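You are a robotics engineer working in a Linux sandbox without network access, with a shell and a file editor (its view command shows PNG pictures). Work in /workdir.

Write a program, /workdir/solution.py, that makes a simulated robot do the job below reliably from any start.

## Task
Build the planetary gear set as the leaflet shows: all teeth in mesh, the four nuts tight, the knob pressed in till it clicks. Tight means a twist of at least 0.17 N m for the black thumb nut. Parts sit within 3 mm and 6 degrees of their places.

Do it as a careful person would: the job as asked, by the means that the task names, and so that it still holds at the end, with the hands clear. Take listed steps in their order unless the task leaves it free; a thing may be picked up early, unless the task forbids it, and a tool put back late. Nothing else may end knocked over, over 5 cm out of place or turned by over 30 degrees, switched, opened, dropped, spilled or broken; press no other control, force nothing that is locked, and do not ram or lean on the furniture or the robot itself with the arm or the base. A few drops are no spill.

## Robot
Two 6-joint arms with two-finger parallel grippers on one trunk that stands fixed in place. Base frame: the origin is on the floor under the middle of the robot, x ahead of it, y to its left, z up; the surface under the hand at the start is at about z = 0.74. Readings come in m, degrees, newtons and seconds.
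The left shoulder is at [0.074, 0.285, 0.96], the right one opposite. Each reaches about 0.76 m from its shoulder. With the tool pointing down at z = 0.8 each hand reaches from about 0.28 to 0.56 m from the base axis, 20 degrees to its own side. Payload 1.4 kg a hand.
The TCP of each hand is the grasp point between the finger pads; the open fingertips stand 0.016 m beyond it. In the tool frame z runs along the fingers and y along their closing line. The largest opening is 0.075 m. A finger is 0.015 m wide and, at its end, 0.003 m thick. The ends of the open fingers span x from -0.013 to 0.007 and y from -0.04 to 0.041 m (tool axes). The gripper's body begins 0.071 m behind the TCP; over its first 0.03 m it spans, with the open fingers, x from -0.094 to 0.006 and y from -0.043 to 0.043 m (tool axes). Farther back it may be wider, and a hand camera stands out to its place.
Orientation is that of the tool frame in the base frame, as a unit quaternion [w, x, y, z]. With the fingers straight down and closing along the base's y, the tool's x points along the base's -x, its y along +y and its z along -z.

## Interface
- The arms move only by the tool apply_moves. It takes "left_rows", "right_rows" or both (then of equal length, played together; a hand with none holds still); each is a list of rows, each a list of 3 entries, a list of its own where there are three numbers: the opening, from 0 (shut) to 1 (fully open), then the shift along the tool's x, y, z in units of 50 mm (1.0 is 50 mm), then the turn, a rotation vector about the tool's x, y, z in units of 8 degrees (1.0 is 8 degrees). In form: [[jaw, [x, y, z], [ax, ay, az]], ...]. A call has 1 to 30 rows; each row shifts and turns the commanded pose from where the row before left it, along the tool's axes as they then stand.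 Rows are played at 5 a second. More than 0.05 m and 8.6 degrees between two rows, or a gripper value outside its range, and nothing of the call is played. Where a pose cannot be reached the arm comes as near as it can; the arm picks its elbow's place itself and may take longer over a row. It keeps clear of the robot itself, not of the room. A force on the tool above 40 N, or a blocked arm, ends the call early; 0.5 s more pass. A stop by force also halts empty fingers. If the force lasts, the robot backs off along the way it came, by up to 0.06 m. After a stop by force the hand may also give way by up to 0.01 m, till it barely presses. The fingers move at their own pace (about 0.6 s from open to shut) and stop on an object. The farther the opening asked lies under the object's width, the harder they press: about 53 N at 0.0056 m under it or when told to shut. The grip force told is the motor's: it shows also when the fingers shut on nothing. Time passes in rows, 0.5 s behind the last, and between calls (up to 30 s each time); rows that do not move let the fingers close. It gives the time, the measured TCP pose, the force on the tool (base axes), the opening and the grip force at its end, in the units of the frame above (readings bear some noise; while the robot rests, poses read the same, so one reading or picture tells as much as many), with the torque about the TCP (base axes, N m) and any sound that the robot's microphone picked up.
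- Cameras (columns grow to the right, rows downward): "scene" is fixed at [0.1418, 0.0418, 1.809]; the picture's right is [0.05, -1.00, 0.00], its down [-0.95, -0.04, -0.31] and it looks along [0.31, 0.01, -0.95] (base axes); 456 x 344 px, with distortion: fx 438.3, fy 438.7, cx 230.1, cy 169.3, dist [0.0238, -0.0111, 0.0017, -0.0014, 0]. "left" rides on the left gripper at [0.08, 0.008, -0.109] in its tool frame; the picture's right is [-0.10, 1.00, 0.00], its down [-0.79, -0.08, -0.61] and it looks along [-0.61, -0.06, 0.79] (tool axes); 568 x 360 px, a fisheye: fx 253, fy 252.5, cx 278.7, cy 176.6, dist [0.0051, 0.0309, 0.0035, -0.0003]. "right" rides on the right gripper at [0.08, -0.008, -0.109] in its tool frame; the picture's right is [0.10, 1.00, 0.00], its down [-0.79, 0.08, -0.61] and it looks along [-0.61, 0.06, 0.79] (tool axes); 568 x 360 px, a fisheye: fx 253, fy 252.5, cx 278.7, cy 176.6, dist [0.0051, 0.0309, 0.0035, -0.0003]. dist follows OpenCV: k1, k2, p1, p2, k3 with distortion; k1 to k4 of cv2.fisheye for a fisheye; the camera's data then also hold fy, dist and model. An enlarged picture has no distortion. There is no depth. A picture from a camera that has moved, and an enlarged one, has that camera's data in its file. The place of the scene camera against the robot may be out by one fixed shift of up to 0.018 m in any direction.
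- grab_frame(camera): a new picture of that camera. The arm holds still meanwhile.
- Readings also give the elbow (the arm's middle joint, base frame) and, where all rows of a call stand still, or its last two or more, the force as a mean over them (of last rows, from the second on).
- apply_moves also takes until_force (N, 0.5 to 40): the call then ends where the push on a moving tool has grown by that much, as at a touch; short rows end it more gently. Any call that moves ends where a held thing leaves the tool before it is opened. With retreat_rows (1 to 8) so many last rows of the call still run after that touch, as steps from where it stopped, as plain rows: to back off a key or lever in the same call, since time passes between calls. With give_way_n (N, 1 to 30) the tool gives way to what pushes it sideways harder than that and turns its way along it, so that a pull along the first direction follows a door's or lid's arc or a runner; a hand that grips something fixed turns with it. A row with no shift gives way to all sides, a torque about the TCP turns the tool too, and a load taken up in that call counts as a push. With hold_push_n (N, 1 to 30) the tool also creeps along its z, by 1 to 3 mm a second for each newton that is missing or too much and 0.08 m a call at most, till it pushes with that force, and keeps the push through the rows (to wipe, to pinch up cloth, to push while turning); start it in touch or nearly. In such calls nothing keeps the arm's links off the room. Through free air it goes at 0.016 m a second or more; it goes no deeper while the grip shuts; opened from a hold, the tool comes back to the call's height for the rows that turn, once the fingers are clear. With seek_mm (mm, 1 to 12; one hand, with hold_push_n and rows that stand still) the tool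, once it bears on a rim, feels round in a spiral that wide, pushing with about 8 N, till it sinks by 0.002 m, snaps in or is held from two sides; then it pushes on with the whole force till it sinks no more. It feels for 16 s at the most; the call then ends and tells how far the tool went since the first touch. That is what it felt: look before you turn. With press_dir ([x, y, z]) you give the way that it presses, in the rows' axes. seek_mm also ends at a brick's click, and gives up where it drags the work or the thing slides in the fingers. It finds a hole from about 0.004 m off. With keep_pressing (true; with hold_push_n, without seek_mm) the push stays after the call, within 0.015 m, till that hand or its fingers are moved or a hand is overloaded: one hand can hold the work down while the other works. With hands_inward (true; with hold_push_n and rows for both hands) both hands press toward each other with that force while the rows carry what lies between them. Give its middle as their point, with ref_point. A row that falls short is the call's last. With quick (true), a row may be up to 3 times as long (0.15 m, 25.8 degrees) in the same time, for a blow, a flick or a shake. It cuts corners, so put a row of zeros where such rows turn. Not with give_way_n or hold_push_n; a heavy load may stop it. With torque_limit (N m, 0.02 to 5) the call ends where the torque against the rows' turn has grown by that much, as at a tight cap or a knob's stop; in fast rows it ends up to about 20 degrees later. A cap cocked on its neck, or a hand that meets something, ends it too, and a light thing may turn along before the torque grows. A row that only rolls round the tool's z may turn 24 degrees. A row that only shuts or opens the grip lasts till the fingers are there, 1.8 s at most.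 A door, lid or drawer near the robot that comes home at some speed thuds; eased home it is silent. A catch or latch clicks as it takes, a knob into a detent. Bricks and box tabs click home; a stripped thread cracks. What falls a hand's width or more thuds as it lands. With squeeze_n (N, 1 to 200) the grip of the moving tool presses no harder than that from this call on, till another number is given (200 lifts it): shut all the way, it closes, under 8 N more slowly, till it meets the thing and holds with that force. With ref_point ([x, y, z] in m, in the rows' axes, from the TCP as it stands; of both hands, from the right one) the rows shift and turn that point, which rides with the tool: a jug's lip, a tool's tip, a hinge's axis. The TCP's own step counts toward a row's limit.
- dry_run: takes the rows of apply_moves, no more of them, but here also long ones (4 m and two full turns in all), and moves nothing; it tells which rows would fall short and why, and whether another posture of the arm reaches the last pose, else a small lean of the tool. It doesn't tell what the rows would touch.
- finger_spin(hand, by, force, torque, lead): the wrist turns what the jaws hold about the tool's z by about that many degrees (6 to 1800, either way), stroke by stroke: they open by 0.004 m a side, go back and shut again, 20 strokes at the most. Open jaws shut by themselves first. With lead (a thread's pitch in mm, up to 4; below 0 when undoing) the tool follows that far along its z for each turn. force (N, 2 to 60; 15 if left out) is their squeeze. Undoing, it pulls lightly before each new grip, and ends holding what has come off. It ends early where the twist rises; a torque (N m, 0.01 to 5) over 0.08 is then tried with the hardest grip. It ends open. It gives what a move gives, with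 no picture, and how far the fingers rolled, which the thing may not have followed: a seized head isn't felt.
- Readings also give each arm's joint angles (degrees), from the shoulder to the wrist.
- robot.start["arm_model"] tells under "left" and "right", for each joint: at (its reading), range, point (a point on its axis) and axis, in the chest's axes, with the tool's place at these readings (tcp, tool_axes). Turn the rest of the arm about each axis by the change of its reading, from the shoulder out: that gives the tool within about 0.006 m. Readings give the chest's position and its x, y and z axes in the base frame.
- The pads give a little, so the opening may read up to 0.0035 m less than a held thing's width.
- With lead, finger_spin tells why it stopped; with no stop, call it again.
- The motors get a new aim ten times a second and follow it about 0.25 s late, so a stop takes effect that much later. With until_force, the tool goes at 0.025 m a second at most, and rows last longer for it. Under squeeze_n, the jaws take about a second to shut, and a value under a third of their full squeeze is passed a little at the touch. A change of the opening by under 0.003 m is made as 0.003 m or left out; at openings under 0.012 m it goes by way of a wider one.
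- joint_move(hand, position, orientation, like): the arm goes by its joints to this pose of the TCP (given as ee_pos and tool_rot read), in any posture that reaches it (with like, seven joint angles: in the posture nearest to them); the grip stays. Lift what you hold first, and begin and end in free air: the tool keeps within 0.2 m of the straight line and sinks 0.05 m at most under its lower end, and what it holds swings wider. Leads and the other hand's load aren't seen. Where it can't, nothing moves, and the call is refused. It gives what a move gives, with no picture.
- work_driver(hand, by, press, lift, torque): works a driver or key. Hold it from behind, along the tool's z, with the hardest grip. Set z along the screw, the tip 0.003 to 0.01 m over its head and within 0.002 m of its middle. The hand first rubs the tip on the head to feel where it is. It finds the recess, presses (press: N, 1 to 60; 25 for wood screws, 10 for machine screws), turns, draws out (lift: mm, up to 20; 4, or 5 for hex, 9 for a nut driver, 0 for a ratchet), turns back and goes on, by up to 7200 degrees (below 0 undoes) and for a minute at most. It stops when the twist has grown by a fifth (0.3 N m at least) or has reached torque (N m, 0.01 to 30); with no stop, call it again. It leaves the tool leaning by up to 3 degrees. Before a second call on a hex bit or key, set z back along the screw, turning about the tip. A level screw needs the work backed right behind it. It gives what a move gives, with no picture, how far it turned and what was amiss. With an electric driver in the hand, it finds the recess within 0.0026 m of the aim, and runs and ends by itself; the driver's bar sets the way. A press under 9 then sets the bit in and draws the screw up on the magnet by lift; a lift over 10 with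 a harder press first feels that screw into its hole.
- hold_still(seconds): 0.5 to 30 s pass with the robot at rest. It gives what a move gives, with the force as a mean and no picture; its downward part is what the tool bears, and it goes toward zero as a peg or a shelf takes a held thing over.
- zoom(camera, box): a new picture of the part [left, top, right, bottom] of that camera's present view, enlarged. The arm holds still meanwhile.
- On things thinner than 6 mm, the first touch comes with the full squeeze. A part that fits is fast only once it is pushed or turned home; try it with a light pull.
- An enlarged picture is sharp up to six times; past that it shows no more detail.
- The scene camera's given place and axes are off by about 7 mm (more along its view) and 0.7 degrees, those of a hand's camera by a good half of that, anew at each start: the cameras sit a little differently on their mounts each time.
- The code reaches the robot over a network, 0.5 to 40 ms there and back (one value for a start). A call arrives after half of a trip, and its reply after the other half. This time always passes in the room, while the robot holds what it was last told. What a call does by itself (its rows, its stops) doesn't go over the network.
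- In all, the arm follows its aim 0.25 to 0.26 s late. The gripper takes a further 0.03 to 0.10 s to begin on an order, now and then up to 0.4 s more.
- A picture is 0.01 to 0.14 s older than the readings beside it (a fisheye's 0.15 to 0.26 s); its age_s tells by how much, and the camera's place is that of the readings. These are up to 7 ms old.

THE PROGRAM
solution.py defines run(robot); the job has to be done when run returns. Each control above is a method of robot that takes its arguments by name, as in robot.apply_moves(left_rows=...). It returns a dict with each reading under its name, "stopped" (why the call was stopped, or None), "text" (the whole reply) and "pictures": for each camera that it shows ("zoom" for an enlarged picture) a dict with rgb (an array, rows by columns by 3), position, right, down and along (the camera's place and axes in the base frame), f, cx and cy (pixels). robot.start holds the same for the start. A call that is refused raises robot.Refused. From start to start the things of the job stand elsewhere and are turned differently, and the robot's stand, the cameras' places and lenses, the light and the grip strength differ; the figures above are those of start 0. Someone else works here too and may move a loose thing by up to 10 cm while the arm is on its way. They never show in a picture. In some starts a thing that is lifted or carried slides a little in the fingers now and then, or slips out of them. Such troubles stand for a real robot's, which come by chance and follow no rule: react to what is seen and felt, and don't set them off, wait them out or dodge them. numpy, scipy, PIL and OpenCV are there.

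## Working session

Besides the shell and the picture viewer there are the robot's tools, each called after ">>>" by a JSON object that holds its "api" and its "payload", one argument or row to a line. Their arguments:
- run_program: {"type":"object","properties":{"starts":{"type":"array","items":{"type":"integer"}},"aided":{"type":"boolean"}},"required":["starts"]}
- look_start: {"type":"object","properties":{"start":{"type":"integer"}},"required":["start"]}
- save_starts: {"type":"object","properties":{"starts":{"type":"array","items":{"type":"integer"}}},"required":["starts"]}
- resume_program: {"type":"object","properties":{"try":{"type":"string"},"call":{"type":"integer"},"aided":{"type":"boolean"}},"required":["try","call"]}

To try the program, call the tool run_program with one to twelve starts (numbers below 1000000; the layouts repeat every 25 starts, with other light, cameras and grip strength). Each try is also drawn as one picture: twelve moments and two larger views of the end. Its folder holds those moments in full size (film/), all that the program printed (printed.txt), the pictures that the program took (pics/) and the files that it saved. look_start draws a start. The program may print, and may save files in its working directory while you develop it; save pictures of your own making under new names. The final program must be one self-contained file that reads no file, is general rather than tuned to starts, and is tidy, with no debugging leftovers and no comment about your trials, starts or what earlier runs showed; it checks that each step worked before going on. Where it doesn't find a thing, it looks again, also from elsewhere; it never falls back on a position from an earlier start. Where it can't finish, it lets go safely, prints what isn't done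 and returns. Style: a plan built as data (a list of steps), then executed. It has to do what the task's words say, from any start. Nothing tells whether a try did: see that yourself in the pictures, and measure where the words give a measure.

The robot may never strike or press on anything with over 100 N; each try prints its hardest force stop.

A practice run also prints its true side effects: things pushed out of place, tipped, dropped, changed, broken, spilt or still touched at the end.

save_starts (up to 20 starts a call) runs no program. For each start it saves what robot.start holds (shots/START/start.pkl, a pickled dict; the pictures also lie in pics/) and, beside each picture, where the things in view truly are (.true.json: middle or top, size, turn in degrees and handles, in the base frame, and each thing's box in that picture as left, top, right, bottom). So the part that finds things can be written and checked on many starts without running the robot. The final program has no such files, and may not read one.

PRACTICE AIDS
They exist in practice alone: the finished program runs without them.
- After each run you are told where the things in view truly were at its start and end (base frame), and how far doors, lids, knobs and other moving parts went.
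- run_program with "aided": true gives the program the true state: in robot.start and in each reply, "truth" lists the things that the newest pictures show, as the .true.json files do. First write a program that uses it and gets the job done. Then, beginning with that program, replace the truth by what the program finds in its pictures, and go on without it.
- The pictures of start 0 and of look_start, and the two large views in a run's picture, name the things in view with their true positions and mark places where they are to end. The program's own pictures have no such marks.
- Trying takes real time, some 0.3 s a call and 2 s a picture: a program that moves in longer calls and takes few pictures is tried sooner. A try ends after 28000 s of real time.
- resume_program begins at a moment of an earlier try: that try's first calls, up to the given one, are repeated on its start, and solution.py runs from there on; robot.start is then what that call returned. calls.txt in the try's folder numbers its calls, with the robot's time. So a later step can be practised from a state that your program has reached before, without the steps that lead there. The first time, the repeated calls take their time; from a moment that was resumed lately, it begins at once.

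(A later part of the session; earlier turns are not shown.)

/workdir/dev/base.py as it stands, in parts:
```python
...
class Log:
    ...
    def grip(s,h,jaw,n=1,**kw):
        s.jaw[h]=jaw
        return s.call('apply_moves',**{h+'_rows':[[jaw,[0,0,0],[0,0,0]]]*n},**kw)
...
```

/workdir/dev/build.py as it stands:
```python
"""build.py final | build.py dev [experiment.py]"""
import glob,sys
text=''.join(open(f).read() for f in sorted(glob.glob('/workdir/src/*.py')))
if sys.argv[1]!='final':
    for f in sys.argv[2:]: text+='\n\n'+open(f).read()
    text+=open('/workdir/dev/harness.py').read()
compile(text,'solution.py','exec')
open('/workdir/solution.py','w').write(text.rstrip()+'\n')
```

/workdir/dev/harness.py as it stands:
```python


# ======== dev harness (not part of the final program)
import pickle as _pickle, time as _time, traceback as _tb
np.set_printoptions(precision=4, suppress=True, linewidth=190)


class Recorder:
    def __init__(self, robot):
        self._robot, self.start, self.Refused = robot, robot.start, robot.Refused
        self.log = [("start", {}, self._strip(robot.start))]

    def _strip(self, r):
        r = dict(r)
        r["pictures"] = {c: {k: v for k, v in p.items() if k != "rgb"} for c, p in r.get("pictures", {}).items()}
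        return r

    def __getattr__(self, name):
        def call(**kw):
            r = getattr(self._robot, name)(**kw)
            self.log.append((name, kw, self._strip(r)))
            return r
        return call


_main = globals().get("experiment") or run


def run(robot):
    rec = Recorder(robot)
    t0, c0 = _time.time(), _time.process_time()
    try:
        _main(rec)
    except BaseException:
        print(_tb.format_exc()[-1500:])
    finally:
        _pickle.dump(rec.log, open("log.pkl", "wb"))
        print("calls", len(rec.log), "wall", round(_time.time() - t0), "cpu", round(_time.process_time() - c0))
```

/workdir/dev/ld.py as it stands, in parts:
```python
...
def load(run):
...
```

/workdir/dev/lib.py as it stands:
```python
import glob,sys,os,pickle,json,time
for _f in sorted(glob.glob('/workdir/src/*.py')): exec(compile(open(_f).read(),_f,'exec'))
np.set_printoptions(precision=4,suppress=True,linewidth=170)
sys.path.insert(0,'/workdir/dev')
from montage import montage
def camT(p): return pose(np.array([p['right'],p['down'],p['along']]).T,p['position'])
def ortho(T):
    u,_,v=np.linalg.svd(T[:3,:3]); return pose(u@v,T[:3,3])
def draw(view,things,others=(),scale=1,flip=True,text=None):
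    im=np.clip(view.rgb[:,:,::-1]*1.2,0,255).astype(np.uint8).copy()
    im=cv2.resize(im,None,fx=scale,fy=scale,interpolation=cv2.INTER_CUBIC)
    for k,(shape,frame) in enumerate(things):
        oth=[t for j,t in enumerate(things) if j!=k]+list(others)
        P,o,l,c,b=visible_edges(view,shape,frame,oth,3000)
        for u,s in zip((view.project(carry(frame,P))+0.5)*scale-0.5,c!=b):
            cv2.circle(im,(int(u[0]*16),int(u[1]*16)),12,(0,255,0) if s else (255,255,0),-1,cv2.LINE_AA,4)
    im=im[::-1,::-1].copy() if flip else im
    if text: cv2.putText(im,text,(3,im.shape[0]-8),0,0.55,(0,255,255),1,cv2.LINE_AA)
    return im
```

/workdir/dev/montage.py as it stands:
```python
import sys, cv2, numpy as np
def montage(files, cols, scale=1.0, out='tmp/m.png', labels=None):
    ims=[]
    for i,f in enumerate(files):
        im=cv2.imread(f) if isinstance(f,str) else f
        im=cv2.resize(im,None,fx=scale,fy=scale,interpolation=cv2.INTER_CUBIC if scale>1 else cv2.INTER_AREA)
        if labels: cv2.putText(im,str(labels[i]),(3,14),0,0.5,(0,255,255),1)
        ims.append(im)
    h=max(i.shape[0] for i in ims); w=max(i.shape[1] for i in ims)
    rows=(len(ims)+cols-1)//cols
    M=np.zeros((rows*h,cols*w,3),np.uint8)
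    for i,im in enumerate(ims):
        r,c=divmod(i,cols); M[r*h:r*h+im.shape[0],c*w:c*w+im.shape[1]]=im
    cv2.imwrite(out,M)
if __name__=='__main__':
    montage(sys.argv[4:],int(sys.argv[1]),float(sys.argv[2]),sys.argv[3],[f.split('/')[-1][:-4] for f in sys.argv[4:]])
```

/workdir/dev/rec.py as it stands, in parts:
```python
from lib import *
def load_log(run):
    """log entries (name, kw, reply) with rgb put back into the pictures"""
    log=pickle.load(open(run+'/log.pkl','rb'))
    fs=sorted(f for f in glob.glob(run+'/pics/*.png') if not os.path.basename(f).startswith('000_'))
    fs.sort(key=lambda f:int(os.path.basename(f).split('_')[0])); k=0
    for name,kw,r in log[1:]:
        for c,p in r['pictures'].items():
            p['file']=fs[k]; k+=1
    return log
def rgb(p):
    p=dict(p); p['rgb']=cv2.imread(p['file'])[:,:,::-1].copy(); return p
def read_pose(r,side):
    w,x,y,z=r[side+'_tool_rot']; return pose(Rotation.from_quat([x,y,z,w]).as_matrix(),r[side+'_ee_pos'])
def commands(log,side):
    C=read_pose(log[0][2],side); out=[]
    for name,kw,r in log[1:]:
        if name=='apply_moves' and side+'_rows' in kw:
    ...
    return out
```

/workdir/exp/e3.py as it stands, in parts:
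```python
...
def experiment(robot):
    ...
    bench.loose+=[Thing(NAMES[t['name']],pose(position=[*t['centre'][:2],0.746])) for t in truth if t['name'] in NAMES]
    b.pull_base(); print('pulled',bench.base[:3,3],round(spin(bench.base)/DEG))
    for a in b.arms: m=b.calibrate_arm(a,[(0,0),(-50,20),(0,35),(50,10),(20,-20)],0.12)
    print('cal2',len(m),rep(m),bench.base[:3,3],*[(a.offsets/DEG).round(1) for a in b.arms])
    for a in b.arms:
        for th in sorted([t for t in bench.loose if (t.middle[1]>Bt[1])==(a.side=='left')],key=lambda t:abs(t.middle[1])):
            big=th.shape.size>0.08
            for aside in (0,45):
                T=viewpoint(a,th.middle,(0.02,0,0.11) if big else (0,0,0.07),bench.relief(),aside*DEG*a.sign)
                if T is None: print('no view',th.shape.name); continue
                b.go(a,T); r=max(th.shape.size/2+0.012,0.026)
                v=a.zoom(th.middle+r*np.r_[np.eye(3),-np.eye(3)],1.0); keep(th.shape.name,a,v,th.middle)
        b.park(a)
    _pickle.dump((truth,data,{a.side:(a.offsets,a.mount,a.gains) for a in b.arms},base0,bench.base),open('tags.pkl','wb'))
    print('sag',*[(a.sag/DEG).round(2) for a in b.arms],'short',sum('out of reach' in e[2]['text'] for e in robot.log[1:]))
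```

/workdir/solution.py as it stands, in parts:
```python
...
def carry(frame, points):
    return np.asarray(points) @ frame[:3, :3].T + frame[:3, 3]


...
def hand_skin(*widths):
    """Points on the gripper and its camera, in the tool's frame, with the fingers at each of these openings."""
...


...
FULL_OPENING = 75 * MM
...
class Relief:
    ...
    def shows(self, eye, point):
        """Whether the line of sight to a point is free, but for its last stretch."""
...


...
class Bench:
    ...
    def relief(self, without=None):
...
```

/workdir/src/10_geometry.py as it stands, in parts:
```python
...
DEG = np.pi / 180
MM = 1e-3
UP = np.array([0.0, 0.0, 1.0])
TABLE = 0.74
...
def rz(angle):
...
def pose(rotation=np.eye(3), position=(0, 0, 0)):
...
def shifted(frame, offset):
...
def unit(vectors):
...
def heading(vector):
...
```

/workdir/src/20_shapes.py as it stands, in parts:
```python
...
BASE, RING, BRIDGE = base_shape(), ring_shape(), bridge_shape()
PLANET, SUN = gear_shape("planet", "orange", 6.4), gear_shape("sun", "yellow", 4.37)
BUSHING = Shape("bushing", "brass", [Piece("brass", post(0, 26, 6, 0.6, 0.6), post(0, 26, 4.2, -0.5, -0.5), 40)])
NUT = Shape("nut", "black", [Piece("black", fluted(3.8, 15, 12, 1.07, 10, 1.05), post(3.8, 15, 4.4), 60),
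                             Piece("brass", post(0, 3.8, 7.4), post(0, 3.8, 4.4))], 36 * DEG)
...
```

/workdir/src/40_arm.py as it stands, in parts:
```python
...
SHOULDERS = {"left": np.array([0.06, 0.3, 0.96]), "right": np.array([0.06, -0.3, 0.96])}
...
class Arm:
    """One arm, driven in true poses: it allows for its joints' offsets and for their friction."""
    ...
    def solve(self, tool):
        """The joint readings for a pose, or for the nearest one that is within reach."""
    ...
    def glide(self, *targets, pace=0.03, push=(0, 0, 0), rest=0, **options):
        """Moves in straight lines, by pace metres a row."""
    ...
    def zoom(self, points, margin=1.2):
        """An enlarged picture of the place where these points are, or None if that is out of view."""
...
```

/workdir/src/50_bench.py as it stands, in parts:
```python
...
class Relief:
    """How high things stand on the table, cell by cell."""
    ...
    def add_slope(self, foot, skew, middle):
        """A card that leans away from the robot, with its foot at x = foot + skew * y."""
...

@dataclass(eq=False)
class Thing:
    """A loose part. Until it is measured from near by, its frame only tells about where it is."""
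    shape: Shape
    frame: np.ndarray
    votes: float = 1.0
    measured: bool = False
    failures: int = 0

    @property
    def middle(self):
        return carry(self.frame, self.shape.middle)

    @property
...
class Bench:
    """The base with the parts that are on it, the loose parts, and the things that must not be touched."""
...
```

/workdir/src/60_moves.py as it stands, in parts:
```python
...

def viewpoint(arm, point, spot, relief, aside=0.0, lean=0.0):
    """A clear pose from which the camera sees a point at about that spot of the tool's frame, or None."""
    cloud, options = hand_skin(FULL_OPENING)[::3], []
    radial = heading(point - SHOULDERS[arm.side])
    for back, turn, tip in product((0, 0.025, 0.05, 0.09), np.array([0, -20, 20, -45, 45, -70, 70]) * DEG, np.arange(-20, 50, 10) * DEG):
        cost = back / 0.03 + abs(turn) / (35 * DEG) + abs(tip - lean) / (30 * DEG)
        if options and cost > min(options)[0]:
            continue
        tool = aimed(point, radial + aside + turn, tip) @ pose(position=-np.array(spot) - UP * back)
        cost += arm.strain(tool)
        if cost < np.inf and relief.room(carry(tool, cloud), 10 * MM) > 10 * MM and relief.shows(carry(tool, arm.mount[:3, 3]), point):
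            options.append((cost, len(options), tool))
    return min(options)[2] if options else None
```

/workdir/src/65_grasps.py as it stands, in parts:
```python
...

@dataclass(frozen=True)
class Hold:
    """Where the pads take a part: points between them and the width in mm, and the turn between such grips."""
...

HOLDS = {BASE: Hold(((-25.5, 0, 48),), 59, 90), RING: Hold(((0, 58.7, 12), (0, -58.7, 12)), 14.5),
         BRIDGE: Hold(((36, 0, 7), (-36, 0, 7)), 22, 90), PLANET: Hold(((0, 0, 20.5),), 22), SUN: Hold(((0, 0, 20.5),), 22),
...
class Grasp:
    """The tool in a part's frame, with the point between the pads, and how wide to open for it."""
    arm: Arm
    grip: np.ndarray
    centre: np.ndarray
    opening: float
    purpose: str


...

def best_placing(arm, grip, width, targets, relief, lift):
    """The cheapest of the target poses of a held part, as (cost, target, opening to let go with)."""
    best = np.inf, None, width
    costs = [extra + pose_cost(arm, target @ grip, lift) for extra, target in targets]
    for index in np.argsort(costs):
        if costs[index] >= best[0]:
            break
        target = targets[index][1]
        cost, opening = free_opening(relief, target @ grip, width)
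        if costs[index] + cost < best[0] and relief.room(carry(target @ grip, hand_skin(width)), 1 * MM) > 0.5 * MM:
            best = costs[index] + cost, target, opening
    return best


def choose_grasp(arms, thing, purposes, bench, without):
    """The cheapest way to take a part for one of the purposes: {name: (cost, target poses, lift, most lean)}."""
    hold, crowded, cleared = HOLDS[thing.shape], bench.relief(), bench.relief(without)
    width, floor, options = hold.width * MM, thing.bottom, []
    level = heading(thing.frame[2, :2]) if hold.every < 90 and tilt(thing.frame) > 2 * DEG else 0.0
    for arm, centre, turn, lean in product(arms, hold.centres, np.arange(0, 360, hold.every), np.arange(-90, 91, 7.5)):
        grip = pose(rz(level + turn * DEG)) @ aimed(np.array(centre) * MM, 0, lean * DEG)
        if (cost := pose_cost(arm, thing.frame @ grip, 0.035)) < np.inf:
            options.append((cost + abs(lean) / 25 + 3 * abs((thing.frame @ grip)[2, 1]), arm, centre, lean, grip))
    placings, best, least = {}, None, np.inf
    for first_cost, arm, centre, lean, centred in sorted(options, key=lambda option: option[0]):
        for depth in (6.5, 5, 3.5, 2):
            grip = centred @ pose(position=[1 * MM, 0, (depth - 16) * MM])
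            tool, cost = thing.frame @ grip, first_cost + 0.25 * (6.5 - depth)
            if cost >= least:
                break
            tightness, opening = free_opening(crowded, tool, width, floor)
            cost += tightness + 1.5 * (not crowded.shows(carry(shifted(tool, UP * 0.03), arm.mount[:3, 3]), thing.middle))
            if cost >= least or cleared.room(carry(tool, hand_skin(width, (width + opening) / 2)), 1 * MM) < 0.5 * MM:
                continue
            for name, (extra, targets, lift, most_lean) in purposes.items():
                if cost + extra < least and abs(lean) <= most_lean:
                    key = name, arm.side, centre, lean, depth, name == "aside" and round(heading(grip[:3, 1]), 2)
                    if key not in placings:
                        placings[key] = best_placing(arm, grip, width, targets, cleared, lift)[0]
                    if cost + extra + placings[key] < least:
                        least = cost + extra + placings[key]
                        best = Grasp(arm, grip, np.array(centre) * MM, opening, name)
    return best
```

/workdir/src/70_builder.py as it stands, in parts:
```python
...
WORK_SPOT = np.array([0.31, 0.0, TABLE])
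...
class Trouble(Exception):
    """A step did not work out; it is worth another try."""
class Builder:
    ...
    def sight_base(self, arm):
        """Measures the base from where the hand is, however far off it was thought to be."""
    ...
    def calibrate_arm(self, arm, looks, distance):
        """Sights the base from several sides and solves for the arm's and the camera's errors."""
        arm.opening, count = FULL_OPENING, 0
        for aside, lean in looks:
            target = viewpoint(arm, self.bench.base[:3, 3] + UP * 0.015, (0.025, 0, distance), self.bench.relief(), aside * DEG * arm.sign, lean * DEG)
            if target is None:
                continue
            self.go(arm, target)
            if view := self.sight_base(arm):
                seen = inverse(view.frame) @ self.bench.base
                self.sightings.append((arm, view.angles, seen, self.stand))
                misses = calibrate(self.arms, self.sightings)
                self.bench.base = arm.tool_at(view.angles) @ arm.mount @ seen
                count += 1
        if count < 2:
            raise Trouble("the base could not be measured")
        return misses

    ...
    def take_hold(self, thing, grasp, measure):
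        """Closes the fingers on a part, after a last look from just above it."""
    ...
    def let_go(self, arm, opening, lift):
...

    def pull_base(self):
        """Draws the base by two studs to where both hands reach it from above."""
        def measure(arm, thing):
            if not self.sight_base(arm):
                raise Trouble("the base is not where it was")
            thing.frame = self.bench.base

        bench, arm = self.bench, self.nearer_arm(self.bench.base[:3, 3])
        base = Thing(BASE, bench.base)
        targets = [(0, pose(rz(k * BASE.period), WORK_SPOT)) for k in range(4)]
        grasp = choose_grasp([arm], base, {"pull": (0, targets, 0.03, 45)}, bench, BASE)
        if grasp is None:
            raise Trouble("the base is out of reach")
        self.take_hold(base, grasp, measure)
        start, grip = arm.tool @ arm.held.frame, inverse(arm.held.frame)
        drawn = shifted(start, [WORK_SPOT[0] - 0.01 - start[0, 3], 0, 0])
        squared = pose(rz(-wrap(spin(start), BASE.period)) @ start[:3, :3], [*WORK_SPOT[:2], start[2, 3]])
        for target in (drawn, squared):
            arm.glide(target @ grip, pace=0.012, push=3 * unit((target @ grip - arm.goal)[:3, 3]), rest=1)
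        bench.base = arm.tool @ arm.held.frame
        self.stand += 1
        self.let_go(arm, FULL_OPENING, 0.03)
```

>>> {"api": "run_program", "payload": {
  "starts": [0],
  "aided": true
}}

```text
start 0: the program ran to its end; ended at 18 s after 14 calls; force stops 0; side effects: none; picture: runs/011_start0/film.png
truly, at the start (base frame, m): gear base middle [0.513, -0.01, 0.769], turned -9.0 degrees; ring gear middle [0.421, 0.398, 0.754], turned -142.0 degrees; sun gear middle [0.508, 0.169, 0.758], turned 133.0 degrees; cross bridge middle [0.527, 0.249, 0.751], turned 91.0 degrees; brass bushing middle [0.497, -0.128, 0.759], turned 106.0 degrees; planet gear middle [0.555, -0.162, 0.758], turned -90.0 degrees; brass bushing middle [0.598, -0.144, 0.753], turned 33.0 degrees; planet gear middle [0.582, -0.223, 0.758], turned -21.0 degrees; brass bushing middle [0.524, -0.392, 0.759], turned -174.0 degrees; planet gear middle [0.586, -0.298, 0.758], turned -154.0 degrees; brass bushing middle [0.479, -0.219, 0.759], turned 120.0 degrees; planet gear middle [0.569, -0.369, 0.758], turned 11.0 degrees; black thumb nut middle [0.459, -0.157, 0.753], turned 65.0 degrees; black thumb nut middle [0.444, -0.276, 0.753], turned 93.0 degrees; black thumb nut middle [0.497, -0.271, 0.753], turned -51.0 degrees; black thumb nut middle [0.481, -0.429, 0.75], turned 123.0 degrees
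truly, at the end (base frame, m): gear base middle [0.513, -0.01, 0.769], turned -9.0 degrees; ring gear middle [0.421, 0.398, 0.754], turned -142.0 degrees; sun gear middle [0.508, 0.169, 0.758], turned 133.0 degrees; cross bridge middle [0.527, 0.249, 0.751], turned 91.0 degrees; brass bushing middle [0.497, -0.128, 0.759], turned 106.0 degrees; planet gear middle [0.555, -0.162, 0.758], turned -90.0 degrees; brass bushing middle [0.598, -0.144, 0.753], turned 33.0 degrees; planet gear middle [0.582, -0.223, 0.758], turned -21.0 degrees; brass bushing middle [0.524, -0.392, 0.759], turned -174.0 degrees; planet gear middle [0.586, -0.298, 0.758], turned -154.0 degrees; brass bushing middle [0.479, -0.219, 0.759], turned 120.0 degrees; planet gear middle [0.569, -0.369, 0.758], turned 11.0 degrees; black thumb nut middle [0.459, -0.157, 0.753], turned 65.0 degrees; black thumb nut middle [0.444, -0.276, 0.753], turned 93.0 degrees; black thumb nut middle [0.497, -0.271, 0.753], turned -51.0 degrees; black thumb nut middle [0.481, -0.429, 0.75], turned 123.0 degrees
Traceback (most recent call last):
  File "solution.py", line 1377, in run
    _main(rec)
    ~~~~~^^^^^
  File "solution.py", line 1321, in experiment
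    for a in sorted(b.arms,key=lambda a:a is not first): m=b.calibrate_arm(a,[(0,10),(-35,25),(35,0)],0.15)
                                                           ~~~~~~~~~~~~~~~^^^^^^^^^^^^^^^^^^^^^^^^^^^^^^^^^
  File "solution.py", line 1250, in calibrate_arm
    raise Trouble("the base could not be measured")
<run_path>.Trouble: the base could not be measured

calls 15 wall 16 cpu 1
```

```bash
cd /workdir && python - <<'E'
p='/workdir/src/60_moves.py'; s=open(p).read()
s=s.replace("def viewpoint(arm, point, spot, relief, aside=0.0, lean=0.0):","def viewpoint(arm, point, spot, bench, aside=0.0, lean=0.0):")
s=s.replace("cloud, options = hand_skin(FULL_OPENING)[::3], []","cloud, relief, options = hand_skin(FULL_OPENING)[::3], bench.relief(), []")
s=s.replace("and relief.shows(carry(tool","and bench.furniture.shows(carry(tool")
open(p,'w').write(s)
p='/workdir/src/65_grasps.py'; s=open(p).read()
s=s.replace("crowded.shows","bench.furniture.shows")
open(p,'w').write(s)
p='/workdir/src/70_builder.py'; s=open(p).read()
s=s.replace("distance), self.bench.relief(), aside","distance), self.bench, aside")
open(p,'w').write(s)
p='/workdir/exp/e3.py'; s=open(p).read()
s=s.replace("bench.relief(),aside","bench,aside")
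open(p,'w').write(s)
E
python dev/build.py dev exp/e3.py; wc -l solution.py src/*.py
```

```text
  1382 solution.py
   119 src/10_geometry.py
   210 src/20_shapes.py
   297 src/30_vision.py
   247 src/40_arm.py
   130 src/50_bench.py
    53 src/60_moves.py
    88 src/65_grasps.py
   162 src/70_builder.py
     2 src/90_run.py
  2690 total
```

>>> {"api": "run_program", "payload": {
  "starts": [0],
  "aided": true
}}

```text
start 0: the program ran to its end; ended at 254 s after 149 calls; force stops 0; side effects: none; picture: runs/012_start0/film.png
truly, at the start (base frame, m): gear base middle [0.513, -0.01, 0.769], turned -9.0 degrees; ring gear middle [0.421, 0.398, 0.754], turned -142.0 degrees; sun gear middle [0.508, 0.169, 0.758], turned 133.0 degrees; cross bridge middle [0.527, 0.249, 0.751], turned 91.0 degrees; brass bushing middle [0.497, -0.128, 0.759], turned 106.0 degrees; planet gear middle [0.555, -0.162, 0.758], turned -90.0 degrees; brass bushing middle [0.598, -0.144, 0.753], turned 33.0 degrees; planet gear middle [0.582, -0.223, 0.758], turned -21.0 degrees; brass bushing middle [0.524, -0.392, 0.759], turned -174.0 degrees; planet gear middle [0.586, -0.298, 0.758], turned -154.0 degrees; brass bushing middle [0.479, -0.219, 0.759], turned 120.0 degrees; planet gear middle [0.569, -0.369, 0.758], turned 11.0 degrees; black thumb nut middle [0.459, -0.157, 0.753], turned 65.0 degrees; black thumb nut middle [0.444, -0.276, 0.753], turned 93.0 degrees; black thumb nut middle [0.497, -0.271, 0.753], turned -51.0 degrees; black thumb nut middle [0.481, -0.429, 0.75], turned 123.0 degrees
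truly, at the end (base frame, m): gear base middle [0.465, -0.004, 0.769], turned 3.0 degrees; ring gear middle [0.421, 0.398, 0.754], turned -142.0 degrees; sun gear middle [0.508, 0.169, 0.758], turned 133.0 degrees; cross bridge middle [0.527, 0.249, 0.751], turned 91.0 degrees; brass bushing middle [0.497, -0.128, 0.759], turned 106.0 degrees; planet gear middle [0.555, -0.162, 0.758], turned -90.0 degrees; brass bushing middle [0.598, -0.144, 0.753], turned 33.0 degrees; planet gear middle [0.582, -0.223, 0.758], turned -21.0 degrees; brass bushing middle [0.524, -0.392, 0.759], turned -174.0 degrees; planet gear middle [0.586, -0.298, 0.758], turned -154.0 degrees; brass bushing middle [0.479, -0.219, 0.759], turned 120.0 degrees; planet gear middle [0.569, -0.369, 0.758], turned 11.0 degrees; black thumb nut middle [0.459, -0.157, 0.753], turned 65.0 degrees; black thumb nut middle [0.444, -0.276, 0.753], turned 93.0 degrees; black thumb nut middle [0.497, -0.271, 0.753], turned -51.0 degrees; black thumb nut middle [0.481, -0.429, 0.75], turned 123.0 degrees
cal1 6 [0.57 0.3  0.6  0.06 0.12 0.26] base err [-3.9  3.3]
pulled [ 0.2886 -0.0035  0.7336] 1
cal2 16 [0.85 0.78 0.65 0.13 0.14 0.21] [ 0.461  -0.0021  0.7404] [-0.8  0.6  0.4  1.2 -3.   4.4] [0.3 0.6 0.5 1.  1.5 2.8]
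sag [-0.36 -0.68  0.74 -0.14 -0.34 -0.18] [-0.1  -0.08  0.44 -0.41  0.01 -0.41] short 0
calls 150 wall 226 cpu 52
```

```bash
cd /workdir && export OMP_NUM_THREADS=1 OPENBLAS_NUM_THREADS=1 && cat > dev/calls.py <<'E'
"""calls.py run first last : one line per call"""
from rec import *
log=pickle.load(open(glob.glob(f'/workdir/runs/{sys.argv[1]}*')[0]+'/log.pkl','rb')); k=0
for i,(n,kw,r) in enumerate(log):
    k+=len(r['pictures'])>0 and i>0
    if not int(sys.argv[2])<=i<=int(sys.argv[3]): continue
    s=kw.get('hand') or kw.get('camera') or ('left' if 'left_rows' in kw else 'right')
    if r['pictures'] or s+'_ee_pos' not in r: print(i,n,s,'pic',k); continue
    T=read_pose(r,s); opt={a:b for a,b in kw.items() if a not in('left_rows','right_rows','hand','position','orientation','like')}
    extra=[l for l in r['text'].split('\n') if not l.startswith(('t:','left_','right_','chest','truth')) and 'joints allow' not in l]
    print(i,n[:5],s[0],len(kw.get(s+'_rows',[])),f"t{r['t']:.0f}",(T[:3,3]/MM).round(1),'lean',round(np.arccos(-T[2,2])/DEG),'F',r[s+'_contact_force'],'w',r[s+'_grip_width'],r[s+'_finger_force'],opt or '',' '.join(extra)[:200])
E
python dev/calls.py 012_start0 40 62
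```

```text
40 apply r 6 t74 [ 474.1 -119.1  935.1] lean 20 F [0.6, 0.9, -0.2] w 0.075 0.1  
41 grab_frame right pic 19
42 apply r 10 t77 [ 476.4 -322.2  937.5] lean 20 F [0.1, 1.0, -0.2] w 0.075 0.0  
43 grab_frame right pic 20
44 apply r 6 t79 [ 395.5 -332.   934.2] lean 2 F [0.7, 0.3, -0.1] w 0.075 0.0  
45 grab_frame right pic 21
46 apply r 19 t89 [483.1   3.6 836.1] lean 16 F [0.9, -0.1, 0.3] w 0.075 0.0  
47 zoom right pic 22
48 apply r 6 t93 [482.9   2.4 804.7] lean 16 F [-0.7, 0.5, 0.7] w 0.075 0.1  
49 apply r 2 t94 [481.5   0.9 803.4] lean 15 F [-2.8, -2.3, 0.8] w 0.075 0.0  
50 apply r 2 t95 [485.5   3.  802.4] lean 16 F [1.1, 0.4, 0.2] w 0.075 0.1  
51 apply r 1 t96 [484.    0.2 802.3] lean 16 F [-1.4, 0.0, 0.3] w 0.058 52.9 {'squeeze_n': 200} 
52 apply r 19 t98 [368.1  -1.  792.3] lean 12 F [0.6, 1.6, -0.4] w 0.0 36.7  stopped in row 9 (right hand): the held thing left the tool; the commanded pose is now the measured one
53 apply r 8 t100 [267.6   4.1 796.8] lean 11 F [0.3, 1.2, 0.2] w 0.0 36.6  
54 apply r 1 t101 [267.7   3.7 796.5] lean 11 F [-0.3, -0.4, 0.1] w 0.0 36.6  
55 apply r 2 t102 [268.1   4.6 797.2] lean 11 F [0.6, -0.9, 0.4] w 0.075 0.0  
56 apply r 4 t104 [267.1   2.8 827.1] lean 11 F [-0.6, 0.2, -1.1] w 0.075 0.0  
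57 apply r 1 t104 [267.5   3.1 838.9] lean 11 F [0.2, -1.1, -0.6] w 0.075 0.1  
58 joint r 0 t105 [267.    3.1 838.2] lean 11 F [-1.0, -1.5, -0.1] w 0.075 0.0  
59 apply r 17 t109 [ 275.7 -401.2  961.6] lean 2 F [-1.5, 1.0, -1.1] w 0.075 0.0  
60 apply l 20 t114 [306.2 -31.8 875.4] lean 4 F [-1.1, 2.0, -0.2] w 0.075 0.0  
61 zoom left pic 23
62 grab_frame left pic 24
```

View /workdir/runs/012_start0/film.png

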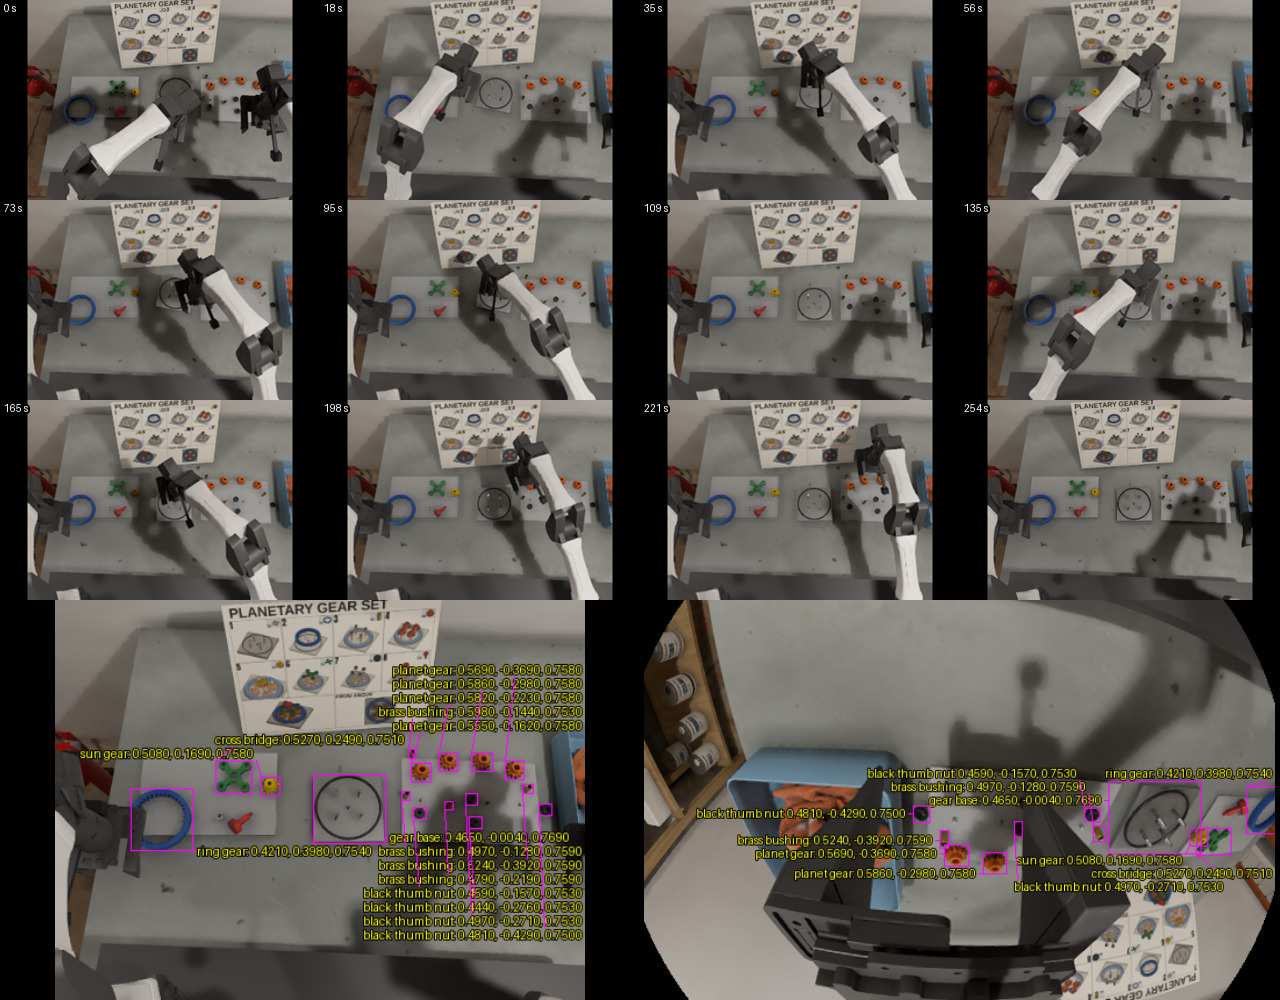

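```bash
cd /workdir && cat > solution.py <<'E'
import numpy as np
from scipy.spatial.transform import Rotation
def run(robot):
    r=robot.start
    w,x,y,z=r['right_tool_rot']; R=Rotation.from_quat([x,y,z,w]).as_matrix()
    robot.zoom(camera='right',box=[160,60,400,300])
    for k in range(7):
        r=robot.apply_moves(right_rows=[[0,(R.T@[-0.012,0,0]/0.05).tolist(),[0,0,0]]]*2)
        print(r['right_ee_pos'],r['right_tool_rot'],r['right_contact_force'],r['right_grip_width'],r['stopped'])
        robot.zoom(camera='right',box=[160,60,400,300])
E
```

```text
(no output)
```

>>> {"api": "resume_program", "payload": {
  "try": "runs/012_start0",
  "call": 51
}}

```text
start 0: the program ran to its end; ended at 103 s after 15 calls; force stops 0; side effects: none; picture: runs/013_start0/film.png
truly, at the start (base frame, m): gear base middle [0.513, -0.01, 0.769], turned -9.0 degrees; ring gear middle [0.421, 0.398, 0.754], turned -142.0 degrees; sun gear middle [0.508, 0.169, 0.758], turned 133.0 degrees; cross bridge middle [0.527, 0.249, 0.751], turned 91.0 degrees; brass bushing middle [0.497, -0.128, 0.759], turned 106.0 degrees; planet gear middle [0.555, -0.162, 0.758], turned -90.0 degrees; brass bushing middle [0.598, -0.144, 0.753], turned 33.0 degrees; planet gear middle [0.582, -0.223, 0.758], turned -21.0 degrees; brass bushing middle [0.524, -0.392, 0.759], turned -174.0 degrees; planet gear middle [0.586, -0.298, 0.758], turned -154.0 degrees; brass bushing middle [0.479, -0.219, 0.759], turned 120.0 degrees; planet gear middle [0.569, -0.369, 0.758], turned 11.0 degrees; black thumb nut middle [0.459, -0.157, 0.753], turned 65.0 degrees; black thumb nut middle [0.444, -0.276, 0.753], turned 93.0 degrees; black thumb nut middle [0.497,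 -0.271, 0.753], turned -51.0 degrees; black thumb nut middle [0.481, -0.429, 0.75], turned 123.0 degrees
truly, at the end (base frame, m): gear base middle [0.472, -0.003, 0.769], turned 5.0 degrees; ring gear middle [0.421, 0.398, 0.754], turned -142.0 degrees; sun gear middle [0.508, 0.169, 0.758], turned 133.0 degrees; cross bridge middle [0.527, 0.249, 0.751], turned 91.0 degrees; brass bushing middle [0.497, -0.128, 0.759], turned 106.0 degrees; planet gear middle [0.555, -0.162, 0.758], turned -90.0 degrees; brass bushing middle [0.598, -0.144, 0.753], turned 33.0 degrees; planet gear middle [0.582, -0.223, 0.758], turned -21.0 degrees; brass bushing middle [0.524, -0.392, 0.759], turned -174.0 degrees; planet gear middle [0.586, -0.298, 0.758], turned -154.0 degrees; brass bushing middle [0.479, -0.219, 0.759], turned 120.0 degrees; planet gear middle [0.569, -0.369, 0.758], turned 11.0 degrees; black thumb nut middle [0.459, -0.157, 0.753], turned 65.0 degrees; black thumb nut middle [0.444, -0.276, 0.753], turned 93.0 degrees; black thumb nut middle [0.497, -0.271, 0.753], turned -51.0 degrees; black thumb nut middle [0.481, -0.429, 0.75], turned 123.0 degrees
[0.4808, 0.0029, 0.8033] [0.167, 0.058, 0.984, 0.012] [5.8, 3.3, 1.5] 0.058 None
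[0.4695, 0.0035, 0.8021] [0.19, 0.063, 0.98, 0.015] [6.1, 1.6, 0.5] 0.058 None
[0.4451, 0.0053, 0.8017] [0.192, 0.067, 0.979, 0.015] [5.4, 2.4, 0.9] 0.0577 None
[0.387, 0.0, 0.7941] [0.132, 0.061, 0.989, -0.001] [0.2, -0.8, -0.9] 0.0 stopped in row 2 (right hand): the held thing left the tool; the commanded pose is now the measured one
[0.362, -0.0016, 0.7894] [0.124, 0.058, 0.991, -0.005] [0.8, 0.8, -1.4] 0.0 None
[0.3384, -0.001, 0.7897] [0.125, 0.058, 0.99, -0.004] [1.5, 1.6, -0.8] 0.0 None
[0.3157, -0.0018, 0.7911] [0.125, 0.058, 0.99, -0.004] [-0.2, 0.7, 0.2] 0.0 None
```

```bash
cd /workdir && python - <<'E'
import sys,glob,cv2; sys.path.insert(0,'dev')
from montage import montage
fs=sorted(glob.glob('runs/013_start0/pics/*zoom.png')); print(fs)
montage([cv2.imread(f)[::-1,::-1].copy() for f in fs[-8:-4]],4,0.8,'tmp/m.png')
E
```

```text
['runs/013_start0/pics/067_zoom.png', 'runs/013_start0/pics/069_zoom.png', 'runs/013_start0/pics/071_zoom.png', 'runs/013_start0/pics/073_zoom.png', 'runs/013_start0/pics/076_zoom.png', 'runs/013_start0/pics/078_zoom.png', 'runs/013_start0/pics/080_zoom.png', 'runs/013_start0/pics/082_zoom.png']
```

View /workdir/tmp/m.png

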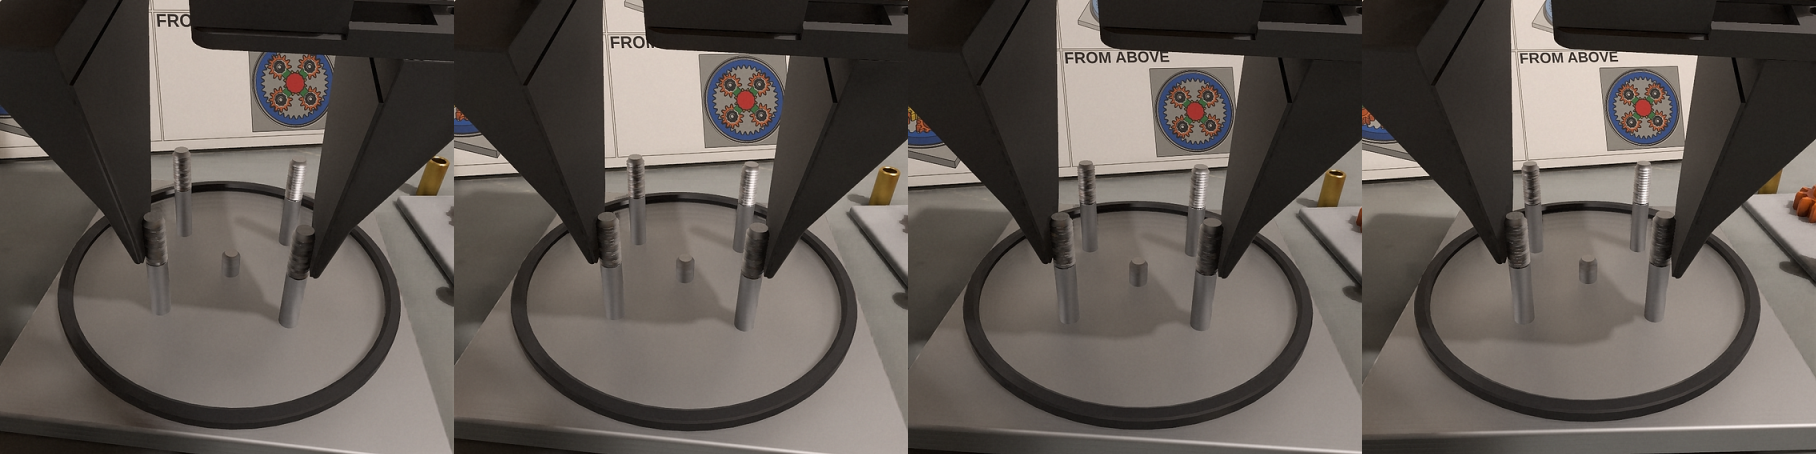

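```bash
cd /workdir
python - <<'E'
p='/workdir/src/65_grasps.py'; s=open(p).read()
s=s.replace("Hold(((-25.5, 0, 48),), 59, 90)","Hold(((0, 0, 19),), 8, 7.5)")
s=s.replace('''@dataclass
class Grasp:''','''@dataclass(eq=False)
class Purpose:
    """Why a part is taken: the poses it may be put in, each with a cost, and whether they cover all its turns alike."""
    name: str
    cost: float
    targets: list
    lift: float = 0.03
    most_lean: float = 90
    any_turn: bool = True


@dataclass
class Grasp:''').replace("    purpose: str\n","    purpose: Purpose\n")
s=s.replace('''    """The cheapest way to take a part for one of the purposes: {name: (cost, target poses, lift, most lean)}."""''','''    """The cheapest way to take a part for one of the purposes, or None."""''')
a=s.index("            for name, (extra")
s=s[:a]+'''            for purpose in purposes:
                if cost + purpose.cost < least and abs(lean) <= purpose.most_lean:
                    key = purpose, arm, centre, lean, depth, purpose.any_turn or heading(grip[:3, 1])
                    if key not in placings:
                        placings[key] = purpose.cost + best_placing(arm, grip, width, purpose, cleared)[0]
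                    if cost + placings[key] < least:
                        best, least = Grasp(arm, grip, np.array(centre) * MM, opening, purpose), cost + placings[key]
    return best


'''
s=s.replace("def best_placing(arm, grip, width, targets, relief, lift):","def best_placing(arm, grip, width, purpose, relief):")
s=s.replace("grip, lift) for extra, target in targets]","grip, purpose.lift) for extra, target in purpose.targets]").replace("target = targets[index][1]","target = purpose.targets[index][1]")
open(p,'w').write(s)
p='/workdir/src/70_builder.py'; s=open(p).read()
a=s.index("    def pull_base(self):")
s=s[:a]+'''    def pull_base(self):
        """Draws the base by its centre pin to where both hands reach it from above."""
        def measure(arm, thing):
            if not self.sight_base(arm):
                raise Trouble("the base is not where it was")
            thing.frame = self.bench.base

        bench, base = self.bench, Thing(BASE, self.bench.base)
        purpose = Purpose("pull", 0, [(0, pose(base.frame[:3, :3], WORK_SPOT))], 0.05, 45, False)
        grasp = choose_grasp(self.arms, base, [purpose], bench, BASE)
        if grasp is None:
            raise Trouble("the base is out of reach")
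        arm = grasp.arm
        self.take_hold(base, grasp, measure)
        start, way = arm.tool, (WORK_SPOT - base.frame[:3, 3]) * [1, 1, 0]
        for offset in (way * [1, 0, 0], way):
            target = shifted(start, offset)
            drag = 4.5 * unit((target - arm.goal)[:3, 3])
            kept = arm.glide(target, pace=0.012, push=drag, rest=1)
            if not kept:
                break
        bench.base = shifted(base.frame, (arm.tool - start)[:3, 3] * [1, 1, 0])
        self.stand += 1
        self.let_go(arm, grasp.opening, 0.055)
        if not kept:
            raise Trouble("the base left the fingers")


'''
open(p,'w').write(s)
E
cat > dev/offline.py <<'E'
from rec import *
NAMES={'ring gear':RING,'sun gear':SUN,'cross bridge':BRIDGE,'brass bushing':BUSHING,'planet gear':PLANET,'black thumb nut':NUT}
def ideal_arms():
    out=[]
    for s in SHOULDERS:
        a=Arm.__new__(Arm); a.side=s; a.sign=1 if s=='left' else -1; a.offsets=np.zeros(6); a.mount=pose(position=[0.08,0.008*a.sign,-0.109]); out.append(a)
    return out
def truth_of(k):
    r=glob.glob(f'/workdir/shots/{k}/pics/*.true.json'); T={}
    for f in r:
        for t in json.load(open(f))['things']: T[(t['name'],tuple(t['centre']))]=t
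    return list(T.values())
E
cat > dev/t_pull.py <<'E'
from offline import *
arms=ideal_arms()
for k in range(25):
    b=[t for t in truth_of(k) if t['name']=='gear base']
    if not b: continue
    b=b[0]; B=Bench(); B.surveyed=True; B.furniture=Relief().add_slope(0.655,0,0.08); B.base=pose(rz(b['yaw']*DEG),[*b['centre'][:2],TABLE]); t=time.time()
    g=choose_grasp(arms,Thing(BASE,B.base),[Purpose('pull',0,[(0,pose(B.base[:3,:3],WORK_SPOT))],0.05,45,False)],B,BASE)
    print(k,b['centre'][:2],b['yaw'],g and (g.arm.side,(g.arm.solve(B.base@g.grip)/DEG).round().astype(int).tolist(),round(np.arccos(-g.grip[2,2])/DEG),round(g.opening/MM),round(carry(g.grip,UP*.016)[2]/MM,1)),round(time.time()-t,1))
E
export OMP_NUM_THREADS=1 OPENBLAS_NUM_THREADS=1; cd dev; python t_pull.py
```

```text
0 [0.513, -0.01] -9.0 ('right', [33, 69, 45, 52, -3, -11], 15, 24, np.float64(13.9)) 0.3
1 [0.525, 0.148] 57.0 ('left', [-22, 68, 47, 65, 0, 56], 0, 24, np.float64(12.5)) 0.3
2 [0.484, 0.109] -88.0 ('left', [-26, 66, 52, 63, 0, 17], 0, 24, np.float64(12.5)) 0.3
3 [0.485, 0.043] -86.0 ('left', [-32, 66, 51, 56, 1, 9], 8, 24, np.float64(12.4)) 0.3
4 [0.54, 0.092] -84.0 ('left', [-23, 64, 55, 47, 4, 15], 15, 24, np.float64(13.9)) 0.3
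5 [0.5, 0.0] -90.0 ('left', [-34, 67, 49, 50, 3, 10], 15, 24, np.float64(13.9)) 0.3
6 [0.528, 0.113] -87.0 ('left', [-23, 68, 46, 59, 2, 19], 8, 24, np.float64(12.4)) 0.2
7 [0.543, 0.102] -84.0 ('left', [-22, 63, 56, 47, 4, 16], 15, 24, np.float64(13.9)) 0.3
8 [0.54, 0.116] -89.0 ('left', [-22, 73, 37, 64, 4, 29], 8, 24, np.float64(12.4)) 0.3
9 [0.495, 0.123] -90.0 ('left', [-24, 67, 49, 64, 0, 21], 0, 24, np.float64(12.5)) 0.2
10 [0.585, 0.05] -90.0 ('left', [-24, 63, 59, 28, 7, 11], 30, 24, np.float64(14.2)) 0.2
11 [0.506, 0.098] -90.0 ('left', [-25, 63, 56, 54, 3, 20], 8, 24, np.float64(12.4)) 0.3
12 [0.54, 0.113] -6.0 ('left', [-23, 73, 37, 64, 4, 36], 8, 24, np.float64(12.4)) 0.2
13 [0.517, 0.093] -91.0 ('left', [-25, 68, 47, 58, 2, 13], 8, 24, np.float64(12.4)) 0.2
14 [0.496, 0.119] -93.0 ('left', [-25, 68, 48, 64, 0, 23], 0, 24, np.float64(12.5)) 0.3
15 [0.544, 0.139] -98.0 ('left', [-19, 71, 41, 62, 3, 26], 8, 24, np.float64(12.4)) 0.2
16 [0.506, 0.158] -102.0 ('left', [-21, 65, 54, 61, 0, 36], 0, 24, np.float64(12.5)) 0.2
17 [0.512, 0.099] -78.0 ('left', [-25, 65, 52, 55, 2, 16], 8, 24, np.float64(12.4)) 0.2
18 [0.551, 0.039] 4.0 ('left', [-27, 64, 55, 39, 5, 13], 23, 24, np.float64(14.0)) 0.2
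19 [0.481, 0.01] -94.0 ('left', [-35, 72, 39, 62, 2, 14], 8, 24, np.float64(12.4)) 0.3
20 [0.523, 0.09] -88.0 ('left', [-25, 70, 42, 61, 2, 18], 8, 24, np.float64(12.4)) 0.2
21 [0.523, 0.118] -92.0 ('left', [-22, 66, 51, 57, 3, 24], 8, 24, np.float64(12.4)) 0.2
22 [0.515, 0.119] -92.0 ('left', [-23, 63, 56, 54, 3, 24], 8, 24, np.float64(12.4)) 0.3
23 [0.5, 0.05] -90.0 ('left', [-30, 69, 44, 60, 2, 15], 8, 24, np.float64(12.4)) 0.2
24 [0.551, 0.061] -4.0 ('left', [-25, 61, 60, 37, 6, 15], 23, 24, np.float64(14.0)) 0.2
```

```bash
cd /workdir && python dev/build.py dev exp/e3.py
```

```text
(no output)
```

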